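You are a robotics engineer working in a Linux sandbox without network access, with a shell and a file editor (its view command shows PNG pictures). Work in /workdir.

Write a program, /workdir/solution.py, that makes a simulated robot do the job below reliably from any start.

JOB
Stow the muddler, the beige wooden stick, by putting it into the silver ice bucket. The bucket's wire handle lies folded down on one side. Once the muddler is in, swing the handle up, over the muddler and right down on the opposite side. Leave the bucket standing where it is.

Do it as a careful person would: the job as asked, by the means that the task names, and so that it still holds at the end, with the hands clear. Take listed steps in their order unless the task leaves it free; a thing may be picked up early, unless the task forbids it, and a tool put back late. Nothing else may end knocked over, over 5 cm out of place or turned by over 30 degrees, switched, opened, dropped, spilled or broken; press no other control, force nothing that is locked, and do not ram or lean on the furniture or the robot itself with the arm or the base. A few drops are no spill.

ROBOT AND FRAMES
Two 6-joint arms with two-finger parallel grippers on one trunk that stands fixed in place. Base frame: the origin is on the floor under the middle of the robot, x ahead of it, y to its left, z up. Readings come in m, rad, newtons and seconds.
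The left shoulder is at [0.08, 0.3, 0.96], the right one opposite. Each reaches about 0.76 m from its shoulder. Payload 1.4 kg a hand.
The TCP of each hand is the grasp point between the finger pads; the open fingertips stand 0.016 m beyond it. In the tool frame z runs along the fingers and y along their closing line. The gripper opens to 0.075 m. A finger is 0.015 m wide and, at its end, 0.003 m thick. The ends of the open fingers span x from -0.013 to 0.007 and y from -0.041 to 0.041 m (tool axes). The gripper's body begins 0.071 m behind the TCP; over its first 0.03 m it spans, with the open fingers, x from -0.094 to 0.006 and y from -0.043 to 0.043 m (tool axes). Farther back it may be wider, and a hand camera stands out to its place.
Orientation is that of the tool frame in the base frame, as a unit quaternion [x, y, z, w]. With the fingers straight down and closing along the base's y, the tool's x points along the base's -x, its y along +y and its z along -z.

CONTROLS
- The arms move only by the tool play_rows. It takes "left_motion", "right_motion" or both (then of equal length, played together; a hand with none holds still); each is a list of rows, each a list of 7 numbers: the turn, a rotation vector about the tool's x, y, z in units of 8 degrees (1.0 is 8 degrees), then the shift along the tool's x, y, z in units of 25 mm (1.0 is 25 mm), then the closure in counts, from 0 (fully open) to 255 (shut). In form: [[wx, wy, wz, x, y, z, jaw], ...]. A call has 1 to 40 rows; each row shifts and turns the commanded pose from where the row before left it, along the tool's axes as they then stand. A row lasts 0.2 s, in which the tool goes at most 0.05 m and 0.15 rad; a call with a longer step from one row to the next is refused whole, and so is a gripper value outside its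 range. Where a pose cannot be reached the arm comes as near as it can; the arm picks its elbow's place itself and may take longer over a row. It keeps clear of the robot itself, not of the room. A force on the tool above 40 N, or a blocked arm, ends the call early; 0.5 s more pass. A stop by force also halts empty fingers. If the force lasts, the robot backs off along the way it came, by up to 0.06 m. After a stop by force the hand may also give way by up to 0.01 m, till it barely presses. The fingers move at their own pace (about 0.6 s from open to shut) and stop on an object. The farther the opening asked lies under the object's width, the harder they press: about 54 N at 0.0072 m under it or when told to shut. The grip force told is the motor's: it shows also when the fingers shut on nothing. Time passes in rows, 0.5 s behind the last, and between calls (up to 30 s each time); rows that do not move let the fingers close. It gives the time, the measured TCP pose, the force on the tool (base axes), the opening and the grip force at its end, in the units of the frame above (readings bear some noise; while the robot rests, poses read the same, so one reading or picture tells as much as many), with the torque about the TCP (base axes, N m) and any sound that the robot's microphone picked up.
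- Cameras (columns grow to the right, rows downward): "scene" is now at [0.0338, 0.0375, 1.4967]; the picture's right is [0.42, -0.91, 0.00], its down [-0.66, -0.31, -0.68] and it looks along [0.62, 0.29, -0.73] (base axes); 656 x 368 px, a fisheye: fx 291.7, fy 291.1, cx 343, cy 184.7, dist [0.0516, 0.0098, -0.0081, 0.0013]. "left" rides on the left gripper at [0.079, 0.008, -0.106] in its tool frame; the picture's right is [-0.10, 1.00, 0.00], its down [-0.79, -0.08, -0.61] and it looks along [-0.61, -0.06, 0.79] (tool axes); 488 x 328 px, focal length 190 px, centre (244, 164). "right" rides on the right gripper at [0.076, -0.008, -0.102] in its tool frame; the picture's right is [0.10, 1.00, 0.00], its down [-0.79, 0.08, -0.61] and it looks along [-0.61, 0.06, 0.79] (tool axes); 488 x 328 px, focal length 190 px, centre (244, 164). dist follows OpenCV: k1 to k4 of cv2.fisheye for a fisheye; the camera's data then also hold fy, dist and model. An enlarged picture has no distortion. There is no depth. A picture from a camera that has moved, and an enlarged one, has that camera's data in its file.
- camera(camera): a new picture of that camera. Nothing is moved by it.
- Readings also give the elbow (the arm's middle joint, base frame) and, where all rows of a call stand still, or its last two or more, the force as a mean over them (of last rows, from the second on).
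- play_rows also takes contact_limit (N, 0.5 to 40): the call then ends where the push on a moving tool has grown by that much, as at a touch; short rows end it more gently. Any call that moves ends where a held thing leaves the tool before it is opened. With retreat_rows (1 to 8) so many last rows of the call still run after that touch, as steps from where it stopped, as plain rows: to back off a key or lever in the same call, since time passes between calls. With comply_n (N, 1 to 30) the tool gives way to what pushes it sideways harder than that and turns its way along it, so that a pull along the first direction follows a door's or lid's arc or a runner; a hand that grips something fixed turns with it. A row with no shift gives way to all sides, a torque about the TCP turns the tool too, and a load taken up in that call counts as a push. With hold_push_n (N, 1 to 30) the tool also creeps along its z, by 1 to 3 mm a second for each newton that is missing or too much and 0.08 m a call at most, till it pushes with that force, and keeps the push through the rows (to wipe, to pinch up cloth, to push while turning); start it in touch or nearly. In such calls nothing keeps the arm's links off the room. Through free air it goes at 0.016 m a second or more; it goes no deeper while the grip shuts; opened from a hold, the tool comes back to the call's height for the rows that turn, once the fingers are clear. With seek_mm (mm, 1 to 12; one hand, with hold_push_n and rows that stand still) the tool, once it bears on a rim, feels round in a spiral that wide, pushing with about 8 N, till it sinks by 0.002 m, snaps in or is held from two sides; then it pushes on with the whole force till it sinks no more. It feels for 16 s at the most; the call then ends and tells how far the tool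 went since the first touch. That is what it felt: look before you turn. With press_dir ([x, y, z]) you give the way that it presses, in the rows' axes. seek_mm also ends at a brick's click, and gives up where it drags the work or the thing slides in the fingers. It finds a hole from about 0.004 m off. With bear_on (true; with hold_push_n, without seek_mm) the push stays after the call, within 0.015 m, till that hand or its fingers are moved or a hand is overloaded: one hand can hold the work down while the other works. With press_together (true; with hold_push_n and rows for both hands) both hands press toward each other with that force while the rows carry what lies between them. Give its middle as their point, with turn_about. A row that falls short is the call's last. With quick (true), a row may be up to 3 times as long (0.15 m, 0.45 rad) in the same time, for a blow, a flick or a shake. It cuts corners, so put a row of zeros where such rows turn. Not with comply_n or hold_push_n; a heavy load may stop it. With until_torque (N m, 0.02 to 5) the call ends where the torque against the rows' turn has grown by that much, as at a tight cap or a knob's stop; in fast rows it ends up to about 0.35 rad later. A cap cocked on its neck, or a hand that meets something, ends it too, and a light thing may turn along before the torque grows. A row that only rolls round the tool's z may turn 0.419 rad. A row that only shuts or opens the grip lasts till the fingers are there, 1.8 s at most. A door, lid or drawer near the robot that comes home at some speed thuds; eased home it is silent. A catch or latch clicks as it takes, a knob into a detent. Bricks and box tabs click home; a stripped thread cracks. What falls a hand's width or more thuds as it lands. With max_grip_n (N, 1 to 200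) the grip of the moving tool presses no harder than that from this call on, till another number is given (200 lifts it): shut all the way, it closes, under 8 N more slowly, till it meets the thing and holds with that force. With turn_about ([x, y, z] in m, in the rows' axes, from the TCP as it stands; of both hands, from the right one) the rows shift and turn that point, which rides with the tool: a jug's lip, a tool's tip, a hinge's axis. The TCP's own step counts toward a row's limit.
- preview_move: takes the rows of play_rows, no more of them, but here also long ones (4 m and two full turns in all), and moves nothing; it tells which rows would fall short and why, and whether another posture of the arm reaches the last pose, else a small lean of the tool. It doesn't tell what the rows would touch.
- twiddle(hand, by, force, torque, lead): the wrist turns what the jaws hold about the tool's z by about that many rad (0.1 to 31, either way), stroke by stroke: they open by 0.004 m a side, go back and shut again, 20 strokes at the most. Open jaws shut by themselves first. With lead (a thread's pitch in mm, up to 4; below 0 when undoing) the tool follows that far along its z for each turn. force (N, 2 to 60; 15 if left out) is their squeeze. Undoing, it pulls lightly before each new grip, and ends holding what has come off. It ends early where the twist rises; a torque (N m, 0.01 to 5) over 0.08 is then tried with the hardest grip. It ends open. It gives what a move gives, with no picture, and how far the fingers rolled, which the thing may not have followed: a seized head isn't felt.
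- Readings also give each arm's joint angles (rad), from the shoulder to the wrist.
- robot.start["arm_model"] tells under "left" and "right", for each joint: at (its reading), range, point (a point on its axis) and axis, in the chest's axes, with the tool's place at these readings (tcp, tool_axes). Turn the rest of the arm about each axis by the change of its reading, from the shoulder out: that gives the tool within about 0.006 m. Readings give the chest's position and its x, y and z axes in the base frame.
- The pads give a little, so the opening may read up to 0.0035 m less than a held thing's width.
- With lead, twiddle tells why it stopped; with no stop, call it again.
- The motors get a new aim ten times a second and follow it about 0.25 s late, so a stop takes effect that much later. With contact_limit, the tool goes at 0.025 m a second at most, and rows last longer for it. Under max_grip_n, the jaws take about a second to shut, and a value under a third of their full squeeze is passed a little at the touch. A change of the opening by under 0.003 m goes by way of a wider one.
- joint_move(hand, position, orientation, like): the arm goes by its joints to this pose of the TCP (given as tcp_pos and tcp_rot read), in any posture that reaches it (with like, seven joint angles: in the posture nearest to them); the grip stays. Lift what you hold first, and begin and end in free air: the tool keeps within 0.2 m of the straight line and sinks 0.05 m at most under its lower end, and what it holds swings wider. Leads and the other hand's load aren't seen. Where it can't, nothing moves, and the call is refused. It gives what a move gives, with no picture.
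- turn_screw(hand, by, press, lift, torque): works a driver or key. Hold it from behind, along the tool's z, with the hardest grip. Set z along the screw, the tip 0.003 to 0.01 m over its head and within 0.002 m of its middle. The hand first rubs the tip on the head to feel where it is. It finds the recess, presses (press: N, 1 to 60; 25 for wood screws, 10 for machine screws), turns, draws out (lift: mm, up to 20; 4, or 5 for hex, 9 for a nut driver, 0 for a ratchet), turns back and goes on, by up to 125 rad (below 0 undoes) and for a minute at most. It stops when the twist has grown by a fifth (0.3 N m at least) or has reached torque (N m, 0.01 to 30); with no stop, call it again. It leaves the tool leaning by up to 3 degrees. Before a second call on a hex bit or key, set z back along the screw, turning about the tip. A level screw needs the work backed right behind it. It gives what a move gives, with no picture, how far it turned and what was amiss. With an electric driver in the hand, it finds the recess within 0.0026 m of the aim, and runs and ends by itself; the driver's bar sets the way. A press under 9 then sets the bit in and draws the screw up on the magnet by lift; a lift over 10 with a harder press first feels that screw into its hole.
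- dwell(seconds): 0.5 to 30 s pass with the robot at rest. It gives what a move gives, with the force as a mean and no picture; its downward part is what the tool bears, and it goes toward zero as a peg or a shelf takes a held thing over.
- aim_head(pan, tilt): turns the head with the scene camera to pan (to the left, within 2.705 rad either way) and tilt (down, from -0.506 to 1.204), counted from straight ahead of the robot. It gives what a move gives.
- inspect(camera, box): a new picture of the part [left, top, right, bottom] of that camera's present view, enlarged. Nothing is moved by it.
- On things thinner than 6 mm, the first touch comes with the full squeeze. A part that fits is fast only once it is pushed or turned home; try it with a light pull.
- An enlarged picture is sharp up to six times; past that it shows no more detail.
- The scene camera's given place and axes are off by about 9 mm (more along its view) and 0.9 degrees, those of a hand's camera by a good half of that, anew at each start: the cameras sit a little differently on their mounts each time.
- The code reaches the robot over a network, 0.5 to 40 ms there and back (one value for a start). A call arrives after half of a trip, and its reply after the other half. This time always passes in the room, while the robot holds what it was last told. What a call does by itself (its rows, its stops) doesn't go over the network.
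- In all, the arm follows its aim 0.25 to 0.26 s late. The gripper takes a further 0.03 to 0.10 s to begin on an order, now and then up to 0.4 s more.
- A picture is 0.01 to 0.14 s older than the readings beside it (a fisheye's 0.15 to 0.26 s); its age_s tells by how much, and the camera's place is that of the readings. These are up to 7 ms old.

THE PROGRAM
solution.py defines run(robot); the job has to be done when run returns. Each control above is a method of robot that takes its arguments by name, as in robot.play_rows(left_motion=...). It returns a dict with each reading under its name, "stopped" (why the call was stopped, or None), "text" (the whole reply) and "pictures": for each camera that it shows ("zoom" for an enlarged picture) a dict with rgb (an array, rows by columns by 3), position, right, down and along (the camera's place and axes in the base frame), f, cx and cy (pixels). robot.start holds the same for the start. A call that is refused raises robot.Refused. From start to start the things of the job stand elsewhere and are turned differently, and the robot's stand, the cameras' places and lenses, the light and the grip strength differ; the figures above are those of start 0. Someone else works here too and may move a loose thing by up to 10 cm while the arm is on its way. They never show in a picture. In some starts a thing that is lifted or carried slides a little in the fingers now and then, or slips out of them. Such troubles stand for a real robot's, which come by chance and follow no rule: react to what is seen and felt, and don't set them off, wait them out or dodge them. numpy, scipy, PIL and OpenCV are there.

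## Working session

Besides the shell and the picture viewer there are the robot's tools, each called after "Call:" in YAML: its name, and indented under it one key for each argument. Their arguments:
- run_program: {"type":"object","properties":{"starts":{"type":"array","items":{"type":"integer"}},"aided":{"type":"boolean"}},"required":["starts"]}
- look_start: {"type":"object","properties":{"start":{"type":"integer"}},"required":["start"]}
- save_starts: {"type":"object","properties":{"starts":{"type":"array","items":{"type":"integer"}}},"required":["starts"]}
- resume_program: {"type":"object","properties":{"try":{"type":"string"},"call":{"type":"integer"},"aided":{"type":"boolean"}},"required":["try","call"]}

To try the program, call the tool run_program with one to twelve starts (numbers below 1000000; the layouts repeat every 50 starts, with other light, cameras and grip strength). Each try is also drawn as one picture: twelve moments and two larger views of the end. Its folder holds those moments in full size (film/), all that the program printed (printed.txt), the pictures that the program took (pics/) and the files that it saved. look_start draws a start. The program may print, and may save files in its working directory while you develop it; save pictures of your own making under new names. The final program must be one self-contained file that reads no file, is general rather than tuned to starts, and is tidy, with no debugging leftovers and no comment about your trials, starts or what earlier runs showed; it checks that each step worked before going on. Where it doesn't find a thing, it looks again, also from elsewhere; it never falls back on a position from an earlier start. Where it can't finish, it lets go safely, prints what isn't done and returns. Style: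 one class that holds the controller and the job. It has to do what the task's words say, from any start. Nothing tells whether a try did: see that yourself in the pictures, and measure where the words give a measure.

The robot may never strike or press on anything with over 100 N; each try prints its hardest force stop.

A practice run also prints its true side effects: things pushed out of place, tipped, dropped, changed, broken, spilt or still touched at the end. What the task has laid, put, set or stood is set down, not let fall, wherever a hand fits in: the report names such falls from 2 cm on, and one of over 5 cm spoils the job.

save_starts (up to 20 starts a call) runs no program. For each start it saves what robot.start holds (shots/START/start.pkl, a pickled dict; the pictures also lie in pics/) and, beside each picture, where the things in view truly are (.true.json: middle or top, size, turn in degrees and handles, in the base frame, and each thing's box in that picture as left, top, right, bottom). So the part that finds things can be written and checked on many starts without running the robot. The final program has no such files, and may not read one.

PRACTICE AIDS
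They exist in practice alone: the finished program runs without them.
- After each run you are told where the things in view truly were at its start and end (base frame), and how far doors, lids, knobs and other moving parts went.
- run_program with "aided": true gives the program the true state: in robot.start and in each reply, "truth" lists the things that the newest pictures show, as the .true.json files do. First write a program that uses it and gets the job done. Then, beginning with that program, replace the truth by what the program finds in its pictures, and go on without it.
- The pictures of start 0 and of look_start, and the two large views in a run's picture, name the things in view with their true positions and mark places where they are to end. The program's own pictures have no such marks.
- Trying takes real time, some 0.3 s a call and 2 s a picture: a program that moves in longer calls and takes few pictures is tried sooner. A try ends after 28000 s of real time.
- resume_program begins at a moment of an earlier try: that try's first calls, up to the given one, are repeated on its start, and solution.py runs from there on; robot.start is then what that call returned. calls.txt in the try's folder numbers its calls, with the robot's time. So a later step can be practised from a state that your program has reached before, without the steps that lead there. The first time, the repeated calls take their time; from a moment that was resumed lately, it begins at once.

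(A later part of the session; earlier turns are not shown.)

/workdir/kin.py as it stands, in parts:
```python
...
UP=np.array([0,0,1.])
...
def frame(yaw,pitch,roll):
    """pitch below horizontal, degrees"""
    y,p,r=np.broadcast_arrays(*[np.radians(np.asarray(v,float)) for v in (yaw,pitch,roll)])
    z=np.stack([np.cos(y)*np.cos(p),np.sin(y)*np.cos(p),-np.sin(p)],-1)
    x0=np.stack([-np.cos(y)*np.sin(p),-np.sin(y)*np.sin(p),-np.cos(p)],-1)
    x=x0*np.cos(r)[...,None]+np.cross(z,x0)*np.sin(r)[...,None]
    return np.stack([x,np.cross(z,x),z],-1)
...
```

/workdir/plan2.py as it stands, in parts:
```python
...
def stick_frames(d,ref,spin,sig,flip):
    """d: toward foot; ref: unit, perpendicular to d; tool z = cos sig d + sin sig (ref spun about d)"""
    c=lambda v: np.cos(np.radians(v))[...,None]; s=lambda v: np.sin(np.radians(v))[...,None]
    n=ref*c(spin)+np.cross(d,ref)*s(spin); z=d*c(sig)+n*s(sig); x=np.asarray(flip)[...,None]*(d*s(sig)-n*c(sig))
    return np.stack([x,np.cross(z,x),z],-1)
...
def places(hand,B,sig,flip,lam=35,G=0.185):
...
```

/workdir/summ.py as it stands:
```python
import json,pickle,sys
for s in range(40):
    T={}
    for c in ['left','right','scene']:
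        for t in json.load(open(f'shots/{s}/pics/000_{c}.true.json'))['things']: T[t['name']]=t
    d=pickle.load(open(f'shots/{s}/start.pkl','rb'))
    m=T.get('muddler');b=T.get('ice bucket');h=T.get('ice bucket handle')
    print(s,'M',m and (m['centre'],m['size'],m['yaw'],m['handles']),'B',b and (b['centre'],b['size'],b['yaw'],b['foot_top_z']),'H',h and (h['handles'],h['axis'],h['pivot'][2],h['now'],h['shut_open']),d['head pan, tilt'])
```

View /workdir/pics/a.png

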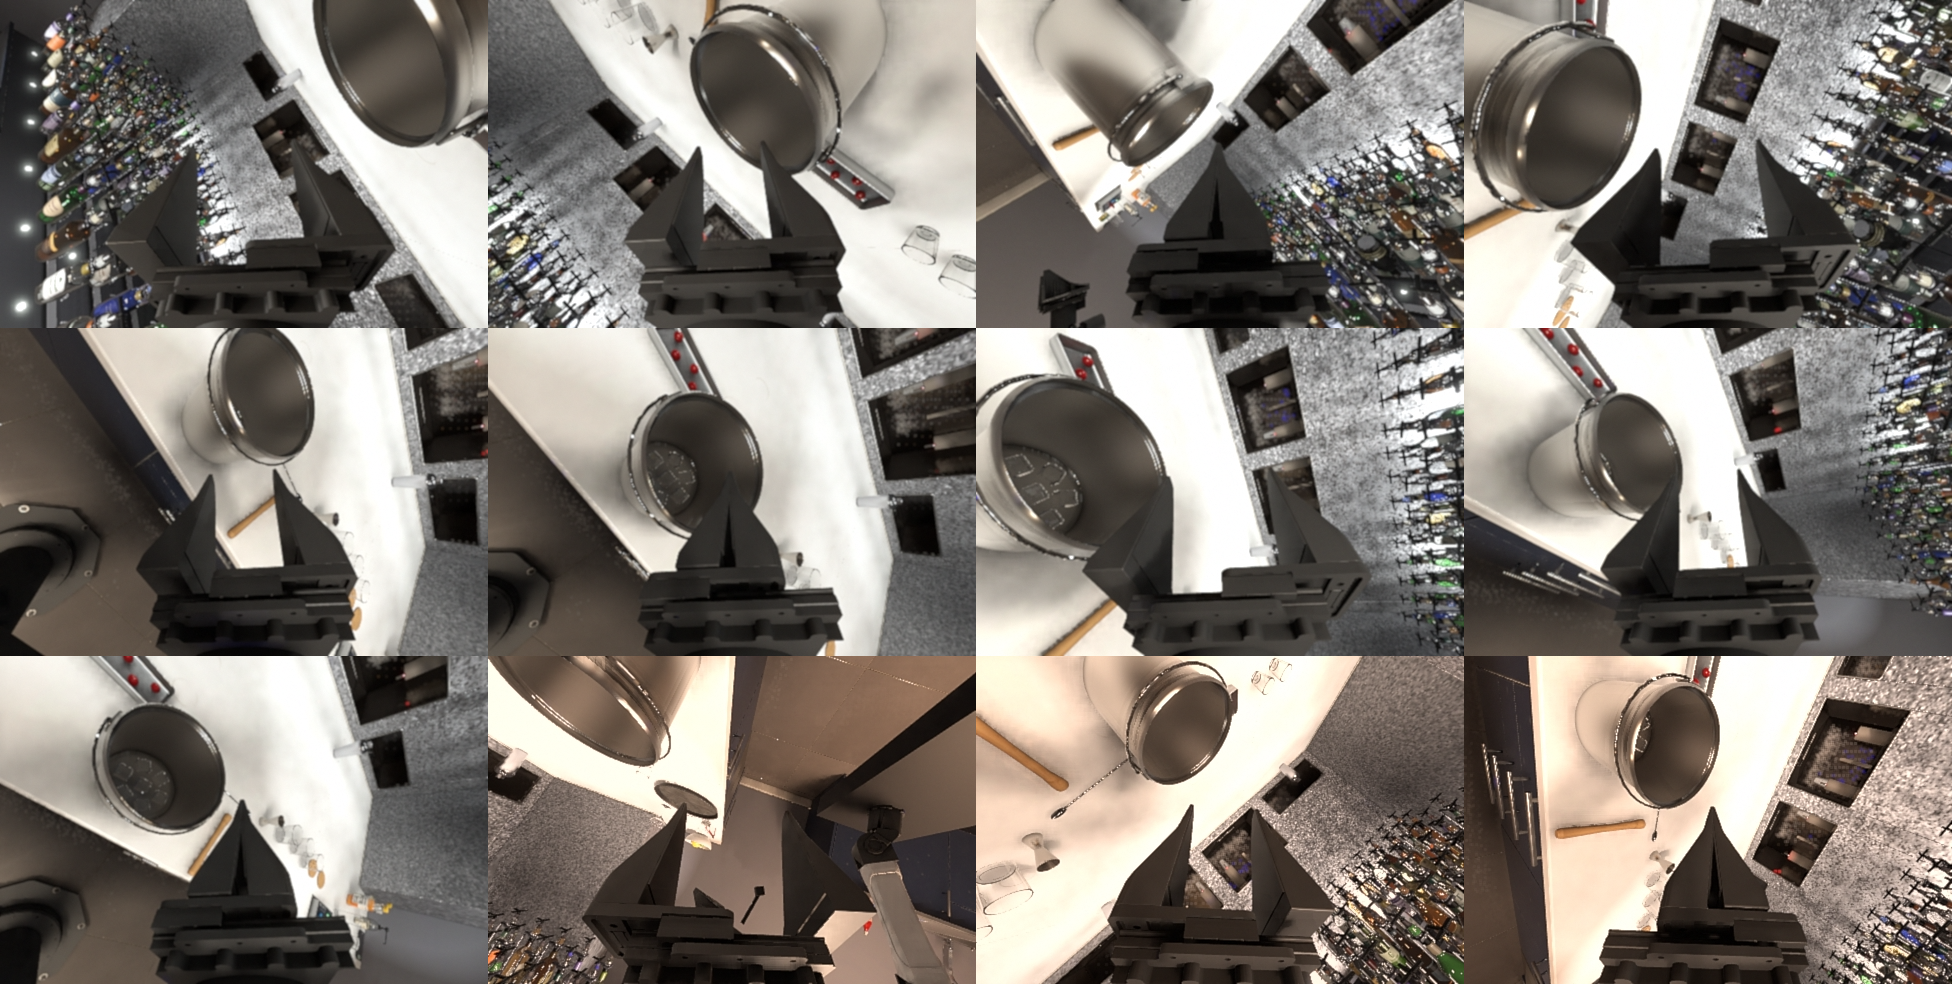

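View /workdir/pics/b.png

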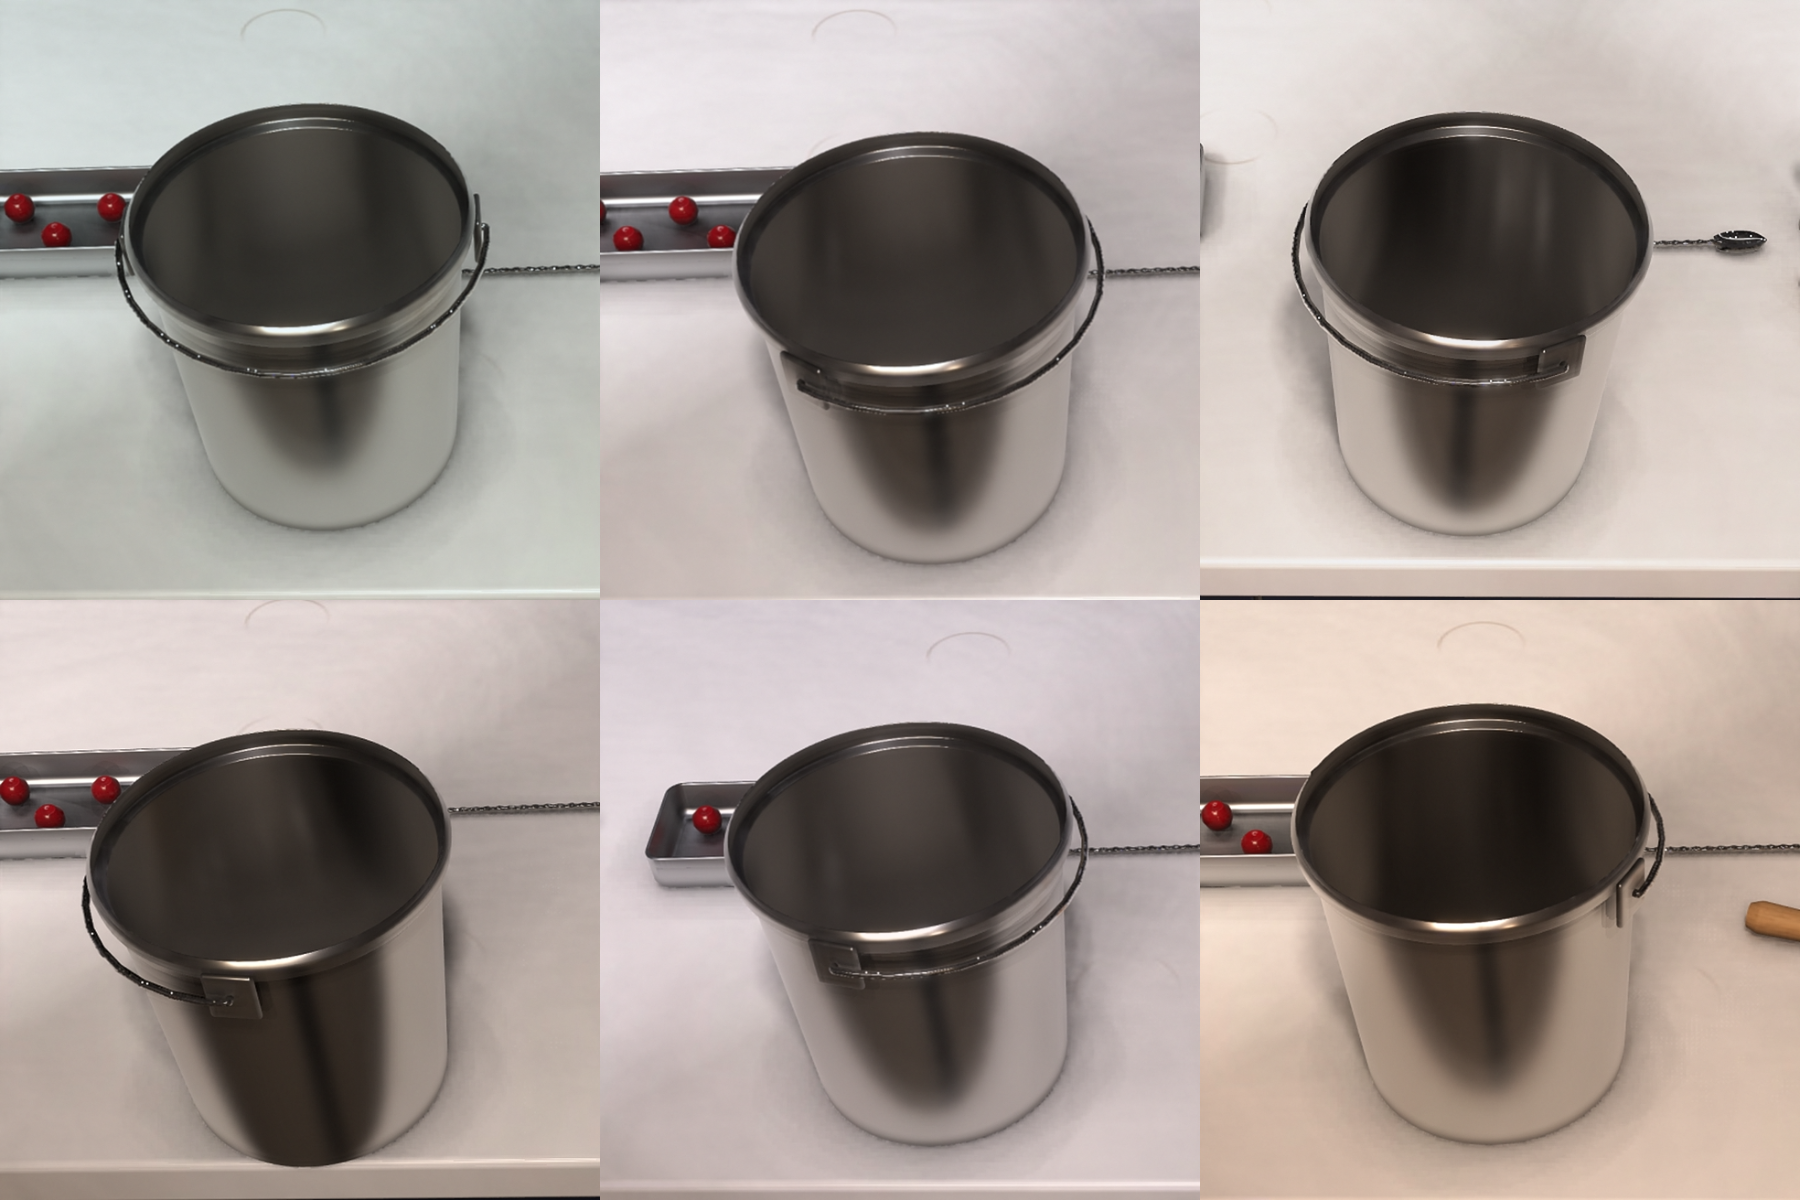

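```bash
cd /workdir; cat > t.py <<'E'
from plan2 import *
for B in ([0.5,0.0],[0.55,0.2],[0.6,0.1],[0.65,0.2],[0.65,-0.05],[0.57,-0.05]):
    B=np.array([*B,0.82]); print(B)
    for hand in ('right','left'):
      print(' ',hand,[(flip*sig,len(pl),sum(p[4]>0.08 for p in pl)) for flip in (1,-1) for sig in (0,15,30,45,60,75,90,105,120) for pl in [places(hand,B,sig,flip,lam=30,G=0.18)] if pl])
print(stick_frames(np.array([1.,0,0]),-UP,np.array(0.),np.array(45.),1)); print(frame(0,45,0))
E
python3 t.py; python3 summ.py | awk '{print}' | cut -c1-170 | head -40
```

```text
[0.5  0.   0.82]
  right [(0, 24, np.int64(0)), (15, 68, np.int64(0)), (30, 62, np.int64(17)), (45, 26, np.int64(7)), (60, 19, np.int64(0)), (0, 24, np.int64(0)), (-15, 18, np.int64(0)), (-30, 4, np.int64(0)), (-45, 2, np.int64(0))]
  left [(0, 24, np.int64(0)), (15, 68, np.int64(0)), (30, 62, np.int64(17)), (45, 26, np.int64(7)), (60, 19, np.int64(0)), (0, 24, np.int64(0)), (-15, 18, np.int64(0)), (-30, 4, np.int64(0)), (-45, 2, np.int64(0))]
[0.55 0.2  0.82]
  right [(45, 5, np.int64(0))]
  left [(0, 56, np.int64(0)), (15, 79, np.int64(0)), (30, 71, np.int64(23)), (45, 37, np.int64(7)), (60, 24, np.int64(0)), (0, 56, np.int64(0)), (-15, 24, np.int64(0)), (-30, 9, np.int64(0)), (-45, 5, np.int64(0))]
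[0.6  0.1  0.82]
  right [(30, 4, np.int64(0)), (45, 6, np.int64(0))]
  left [(0, 4, np.int64(0)), (15, 35, np.int64(0)), (30, 38, np.int64(0)), (45, 15, np.int64(6)), (60, 8, np.int64(0)), (0, 4, np.int64(0)), (-15, 6, np.int64(0))]
[0.65 0.2  0.82]
  right []
  left [(15, 2, np.int64(0)), (30, 29, np.int64(0)), (45, 10, np.int64(5)), (60, 1, np.int64(0)), (-15, 2, np.int64(0))]
[ 0.65 -0.05  0.82]
  right [(30, 18, np.int64(0)), (45, 6, np.int64(2))]
  left [(45, 5, np.int64(0))]
[ 0.57 -0.05  0.82]
  right [(0, 4, np.int64(0)), (15, 42, np.int64(0)), (30, 43, np.int64(2)), (45, 16, np.int64(6)), (60, 8, np.int64(0)), (0, 4, np.int64(0)), (-15, 8, np.int64(0)), (-30, 1, np.int64(0))]
  left [(30, 24, np.int64(0)), (45, 7, np.int64(4))]
[[ 0.70710678  0.          0.70710678]
 [ 0.         -1.          0.        ]
 [ 0.70710678  0.         -0.70710678]]
[[-0.70710678  0.          0.70710678]
 [ 0.          1.          0.        ]
 [-0.70710678  0.         -0.70710678]]
0 M ([0.555, -0.191, 0.834], [0.205, 0.028, 0.028], 97.0, [[0.56, -0.232, 0.832]]) B ([0.579, 0.13, 0.915], [0.19, 0.187, 0.19], -50.0, [0.82, 1.01]) H ([[0.502, 0.065, 0
1 M ([0.594, -0.121, 0.834], [0.205, 0.028, 0.028], -5.0, [[0.553, -0.117, 0.832]]) B ([0.605, 0.106, 0.915], [0.19, 0.187, 0.19], -87.0, [0.82, 1.01]) H ([[0.504, 0.101,
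2 M ([0.56, -0.212, 0.834], [0.205, 0.028, 0.028], -131.0, [[0.587, -0.181, 0.832]]) B ([0.495, 0.022, 0.915], [0.19, 0.187, 0.19], 168.0, [0.82, 1.01]) H ([[0.515, 0.121
3 M ([0.612, -0.294, 0.834], [0.205, 0.028, 0.028], 143.0, [[0.644, -0.319, 0.832]]) B ([0.585, 0.082, 0.915], [0.19, 0.187, 0.19], -31.0, [0.82, 1.01]) H ([[0.532, -0.00
4 M ([0.553, -0.268, 0.834], [0.205, 0.028, 0.028], -47.0, [[0.525, -0.238, 0.832]]) B ([0.57, 0.088, 0.915], [0.19, 0.187, 0.19], -90.0, [0.82, 1.01]) H ([[0.469, 0.088,
5 M ([0.569, -0.284, 0.834], [0.205, 0.028, 0.028], -140.0, [[0.601, -0.258, 0.832]]) B ([0.572, 0.001, 0.915], [0.19, 0.187, 0.19], -87.0, [0.82, 1.01]) H ([[0.471, -0.0
6 M ([0.561, -0.221, 0.834], [0.205, 0.028, 0.028], 124.0, [[0.584, -0.255, 0.832]]) B ([0.578, 0.186, 0.915], [0.19, 0.187, 0.19], -41.0, [0.82, 1.01]) H ([[0.511, 0.11,
7 M ([0.634, -0.367, 0.834], [0.205, 0.028, 0.028], -145.0, [[0.668, -0.344, 0.832]]) B ([0.579, -0.057, 0.915], [0.19, 0.187, 0.19], -156.0, [0.82, 1.01]) H ([[0.538, 0.
8 M ([0.581, -0.199, 0.834], [0.205, 0.028, 0.028], -68.0, [[0.566, -0.161, 0.832]]) B ([0.606, 0.161, 0.915], [0.19, 0.187, 0.19], -80.0, [0.82, 1.01]) H ([[0.507, 0.143
9 M ([0.559, -0.264, 0.834], [0.205, 0.028, 0.028], -110.0, [[0.573, -0.226, 0.832]]) B ([0.584, 0.076, 0.915], [0.19, 0.187, 0.19], -45.0, [0.82, 1.01]) H ([[0.513, 0.00
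10 M ([0.589, -0.2, 0.834], [0.205, 0.028, 0.028], 7.0, [[0.548, -0.205, 0.832]]) B ([0.581, 0.099, 0.915], [0.19, 0.187, 0.19], -44.0, [0.82, 1.01]) H ([[0.511, 0.027, 0
11 M ([0.689, -0.199, 0.834], [0.205, 0.028, 0.028], 2.0, [[0.648, -0.2, 0.832]]) B ([0.588, 0.141, 0.915], [0.19, 0.187, 0.19], -96.0, [0.82, 1.01]) H ([[0.488, 0.151, 0
12 M ([0.602, -0.274, 0.834], [0.205, 0.028, 0.028], 1.0, [[0.561, -0.275, 0.832]]) B ([0.613, 0.081, 0.915], [0.19, 0.187, 0.19], -100.0, [0.82, 1.01]) H ([[0.514, 0.098
13 M ([0.693, -0.204, 0.834], [0.205, 0.028, 0.028], 116.0, [[0.711, -0.241, 0.832]]) B ([0.615, 0.057, 0.915], [0.19, 0.187, 0.19], -110.0, [0.82, 1.01]) H ([[0.52, 0.09
14 M ([0.676, -0.216, 0.834], [0.205, 0.028, 0.028], 117.0, [[0.694, -0.253, 0.832]]) B ([0.615, 0.03, 0.915], [0.19, 0.187, 0.19], -165.0, [0.82, 1.01]) H ([[0.588, 0.12
15 M ([0.668, -0.171, 0.834], [0.205, 0.028, 0.028], -125.0, [[0.692, -0.138, 0.832]]) B ([0.607, 0.146, 0.915], [0.19, 0.187, 0.19], 175.0, [0.82, 1.01]) H ([[0.616, 0.2
16 M ([0.565, -0.074, 0.834], [0.205, 0.028, 0.028], -157.0, [[0.603, -0.058, 0.832]]) B ([0.591, 0.211, 0.915], [0.19, 0.187, 0.19], -72.0, [0.82, 1.01]) H ([[0.495, 0.1
17 M ([0.625, -0.199, 0.834], [0.205, 0.028, 0.028], 128.0, [[0.65, -0.231, 0.832]]) B ([0.617, 0.126, 0.915], [0.19, 0.187, 0.19], -79.0, [0.82, 1.01]) H ([[0.518, 0.106
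18 M ([0.623, -0.181, 0.834], [0.205, 0.028, 0.028], 137.0, [[0.653, -0.209, 0.832]]) B ([0.606, 0.082, 0.915], [0.19, 0.187, 0.19], -94.0, [0.82, 1.01]) H ([[0.505, 0.08
19 M ([0.551, -0.026, 0.834], [0.205, 0.028, 0.028], 124.0, [[0.574, -0.06, 0.832]]) B ([0.579, 0.211, 0.915], [0.19, 0.187, 0.19], -118.0, [0.82, 1.01]) H ([[0.49, 0.258
20 M ([0.695, -0.165, 0.834], [0.205, 0.028, 0.028], -65.0, [[0.678, -0.128, 0.832]]) B ([0.602, 0.144, 0.915], [0.19, 0.187, 0.19], -85.0, [0.82, 1.01]) H ([[0.502, 0.13
21 M ([0.661, -0.119, 0.834], [0.205, 0.028, 0.028], 118.0, [[0.68, -0.155, 0.832]]) B ([0.563, 0.196, 0.915], [0.19, 0.187, 0.19], -14.0, [0.82, 1.01]) H ([[0.539, 0.098
22 M ([0.609, -0.303, 0.834], [0.205, 0.028, 0.028], -150.0, [[0.644, -0.282, 0.832]]) B ([0.606, -0.015, 0.915], [0.19, 0.187, 0.19], -86.0, [0.82, 1.01]) H ([[0.505, -0
23 M ([0.608, -0.225, 0.834], [0.205, 0.028, 0.028], 65.0, [[0.59, -0.262, 0.832]]) B ([0.616, 0.048, 0.915], [0.19, 0.187, 0.19], -109.0, [0.82, 1.01]) H ([[0.52, 0.08, 
24 M ([0.622, -0.088, 0.834], [0.205, 0.028, 0.028], -113.0, [[0.638, -0.05, 0.832]]) B ([0.568, 0.146, 0.915], [0.19, 0.187, 0.19], -167.0, [0.82, 1.01]) H ([[0.546, 0.2
25 M ([0.669, -0.195, 0.834], [0.205, 0.028, 0.028], 91.0, [[0.67, -0.236, 0.832]]) B ([0.639, 0.148, 0.915], [0.19, 0.187, 0.19], -14.0, [0.82, 1.01]) H ([[0.615, 0.05, 
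26 M ([0.679, -0.241, 0.834], [0.205, 0.028, 0.028], -176.0, [[0.72, -0.238, 0.832]]) B ([0.635, 0.019, 0.915], [0.19, 0.187, 0.19], -147.0, [0.82, 1.01]) H ([[0.58, 0.10
27 M ([0.605, -0.303, 0.834], [0.205, 0.028, 0.028], 82.0, [[0.6, -0.344, 0.832]]) B ([0.622, 0.015, 0.915], [0.19, 0.187, 0.19], -60.0, [0.82, 1.01]) H ([[0.535, -0.036,
28 M ([0.553, -0.093, 0.833], [0.205, 0.028, 0.028], -10.0, [[0.513, -0.086, 0.831]]) B ([0.607, 0.062, 0.915], [0.19, 0.187, 0.19], -88.0, [0.82, 1.01]) H ([[0.506, 0.05
29 M ([0.663, -0.137, 0.834], [0.205, 0.028, 0.028], 83.0, [[0.658, -0.178, 0.832]]) B ([0.593, 0.101, 0.915], [0.19, 0.187, 0.19], 11.0, [0.82, 1.01]) H ([[0.612, 0.002,
30 M ([0.632, -0.047, 0.834], [0.205, 0.028, 0.028], 171.0, [[0.672, -0.054, 0.832]]) B ([0.622, 0.208, 0.915], [0.19, 0.187, 0.19], -144.0, [0.82, 1.01]) H ([[0.562, 0.2
31 M ([0.732, -0.173, 0.834], [0.205, 0.028, 0.028], -108.0, [[0.745, -0.134, 0.832]]) B ([0.652, 0.087, 0.915], [0.19, 0.187, 0.19], 62.0, [0.82, 1.01]) H None [0.035, 0
32 M ([0.648, -0.114, 0.834], [0.205, 0.028, 0.028], -55.0, [[0.624, -0.08, 0.832]]) B ([0.599, 0.17, 0.915], [0.19, 0.187, 0.19], -116.0, [0.82, 1.01]) H ([[0.508, 0.214
33 M ([0.548, -0.145, 0.834], [0.205, 0.028, 0.028], -97.0, [[0.553, -0.104, 0.832]]) B ([0.574, 0.167, 0.915], [0.19, 0.187, 0.19], -121.0, [0.82, 1.01]) H ([[0.488, 0.2
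34 M ([0.674, -0.011, 0.834], [0.205, 0.028, 0.028], -21.0, [[0.636, 0.004, 0.832]]) B ([0.64, 0.205, 0.915], [0.19, 0.187, 0.19], -78.0, [0.82, 1.01]) H ([[0.541, 0.184,
35 M ([0.688, -0.207, 0.834], [0.205, 0.028, 0.028], -116.0, [[0.706, -0.17, 0.832]]) B ([0.626, 0.175, 0.915], [0.19, 0.187, 0.19], -72.0, [0.82, 1.01]) H ([[0.53, 0.144
36 M ([0.582, -0.158, 0.834], [0.205, 0.028, 0.028], -152.0, [[0.618, -0.139, 0.832]]) B ([0.598, 0.142, 0.915], [0.19, 0.187, 0.19], -88.0, [0.82, 1.01]) H ([[0.497, 0.1
37 M ([0.535, -0.288, 0.834], [0.205, 0.028, 0.028], 104.0, [[0.545, -0.328, 0.832]]) B ([0.574, 0.076, 0.915], [0.19, 0.187, 0.19], -96.0, [0.82, 1.01]) H ([[0.474, 0.08
38 M ([0.598, -0.166, 0.834], [0.205, 0.028, 0.028], -61.0, [[0.578, -0.13, 0.832]]) B ([0.596, 0.124, 0.915], [0.19, 0.187, 0.19], -89.0, [0.82, 1.01]) H ([[0.495, 0.123
39 M ([0.668, -0.23, 0.834], [0.205, 0.028, 0.028], -117.0, [[0.687, -0.193, 0.832]]) B ([0.555, 0.083, 0.915], [0.19, 0.187, 0.19], -90.0, [0.82, 1.01]) H ([[0.454, 0.08
```

```bash
cd /workdir; ls runs/00{6,7,8,9}*/pics runs/01{0,2}*/pics | tr '\n' ' '; python3 - <<'E'
import pickle,numpy as np,cv2
from PIL import Image
D=pickle.load(open(f'runs/013_start7/data.pkl','rb'))
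ims=[d['pic']['rgb'] for d in D['data'] if d['kind'] in('left','right')]
g=lambda i:(255*(i/255.)**0.6).astype(np.uint8)
Image.fromarray(np.vstack([np.hstack([cv2.resize(g(i),None,fx=2,fy=2,interpolation=cv2.INTER_CUBIC) for i in ims[k:k+2]]) for k in (3,6)])).save('pics/a.png')
E
```

```text
runs/006_start4/pics: 000_left.json 000_left.png 000_right.json 000_right.png 000_scene.json 000_scene.png 002_scene.json 002_scene.png 009_left.json 009_left.png 010_zoom.json 010_zoom.png 016_left.json 016_left.png 017_zoom.json 017_zoom.png 021_left.json 021_left.png 022_zoom.json 022_zoom.png 026_left.json 026_left.png 027_zoom.json 027_zoom.png  runs/007_start4/pics: 000_left.json 000_left.png 000_right.json 000_right.png 000_scene.json 000_scene.png 002_scene.json 002_scene.png 007_zoom.json 007_zoom.png 008_left.json 008_left.png 010_zoom.json 010_zoom.png 012_zoom.json 012_zoom.png 013_left.json 013_left.png 016_zoom.json 016_zoom.png 018_zoom.json 018_zoom.png 020_zoom.json 020_zoom.png 021_left.json 021_left.png 023_zoom.json 023_zoom.png 026_zoom.json 026_zoom.png 028_zoom.json 028_zoom.png 031_zoom.json 031_zoom.png  runs/008_start4/pics: 000_left.json 000_left.png 000_right.json 000_right.png 000_scene.json 000_scene.png 002_scene.json 002_scene.png 009_left.json 009_left.png 012_left.json 012_left.png 014_left.json 014_left.png 016_left.json 016_left.png 018_left.json 018_left.png 021_left.json 021_left.png 023_left.json 023_left.png 026_left.json 026_left.png  runs/009_start0/pics: 000_left.json 000_left.png 000_right.json 000_right.png 000_scene.json 000_scene.png 002_scene.json 002_scene.png 003_zoom.json 003_zoom.png 004_zoom.json 004_zoom.png 005_zoom.json 005_zoom.png 006_zoom.json 006_zoom.png 011_right.json 011_right.png 012_zoom.json 012_zoom.png 013_right.json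 013_right.png 014_zoom.json 014_zoom.png 015_right.json 015_right.png 016_zoom.json 016_zoom.png 019_right.json 019_right.png 020_zoom.json 020_zoom.png 021_right.json 021_right.png 022_zoom.json 022_zoom.png 023_right.json 023_right.png 024_zoom.json 024_zoom.png 025_right.json 025_right.png 026_zoom.json 026_zoom.png  runs/010_start10/pics: 000_left.json 000_left.png 000_right.json 000_right.png 000_scene.json 000_scene.png 002_scene.json 002_scene.png 005_right.json 005_right.png 008_scene.json 008_scene.png 009_zoom.json 009_zoom.png 010_right.json 010_right.png 012_scene.json 012_scene.png 015_scene.json 015_scene.png 017_scene.json 017_scene.png 019_scene.json 019_scene.png 021_scene.json 021_scene.png 022_zoom.json 022_zoom.png 024_scene.json 024_scene.png 026_scene.json 026_scene.png 027_right.json 027_right.png 035_scene.json 035_scene.png 038_scene.json 038_scene.png 040_scene.json 040_scene.png 042_scene.json 042_scene.png 044_scene.json 044_scene.png 045_zoom.json 045_zoom.png 047_scene.json 047_scene.png 049_scene.json 049_scene.png 050_right.json 050_right.png 058_scene.json 058_scene.png 061_scene.json 061_scene.png 063_scene.json 063_scene.png 065_scene.json 065_scene.png 067_scene.json 067_scene.png 068_zoom.json 068_zoom.png 070_scene.json 070_scene.png 072_scene.json 072_scene.png 073_right.json 073_right.png 081_scene.json 081_scene.png 084_scene.json 084_scene.png 086_scene.json 086_scene.png 088_scene.json 088_scene.png 090_scene.json 090_scene.png 091_zoom.json 091_zoom.png 093_scene.json 093_scene.png 095_scene.json 095_scene.png 096_right.json 096_right.png 104_scene.json 104_scene.png 107_scene.json 107_scene.png 109_scene.json 109_scene.png  runs/012_start10/pics: 000_left.json 000_left.png 000_right.json 000_right.png 000_scene.json 000_scene.png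 002_scene.json 002_scene.png 005_right.json 005_right.png 007_right.json 007_right.png 010_right.json 010_right.png 014_scene.json 014_scene.png 016_scene.json 016_scene.png 017_zoom.json 017_zoom.png 020_scene.json 020_scene.png 023_scene.json 023_scene.png 026_scene.json 026_scene.png 029_scene.json 029_scene.png 032_scene.json 032_scene.png 035_scene.json 035_scene.png 037_scene.json 037_scene.png 039_scene.json 039_scene.png 042_scene.json 042_scene.png 043_zoom.json 043_zoom.png 045_scene.json 045_scene.png 046_zoom.json 046_zoom.png 048_scene.json 048_scene.png 049_zoom.json 049_zoom.png 051_scene.json 051_scene.png 053_scene.json 053_scene.png 055_scene.json 055_scene.png 058_scene.json 058_scene.png 059_zoom.json 059_zoom.png 062_scene.json 062_scene.png 064_scene.json 064_scene.png 065_zoom.json 065_zoom.png 068_right.json 068_right.png 
```

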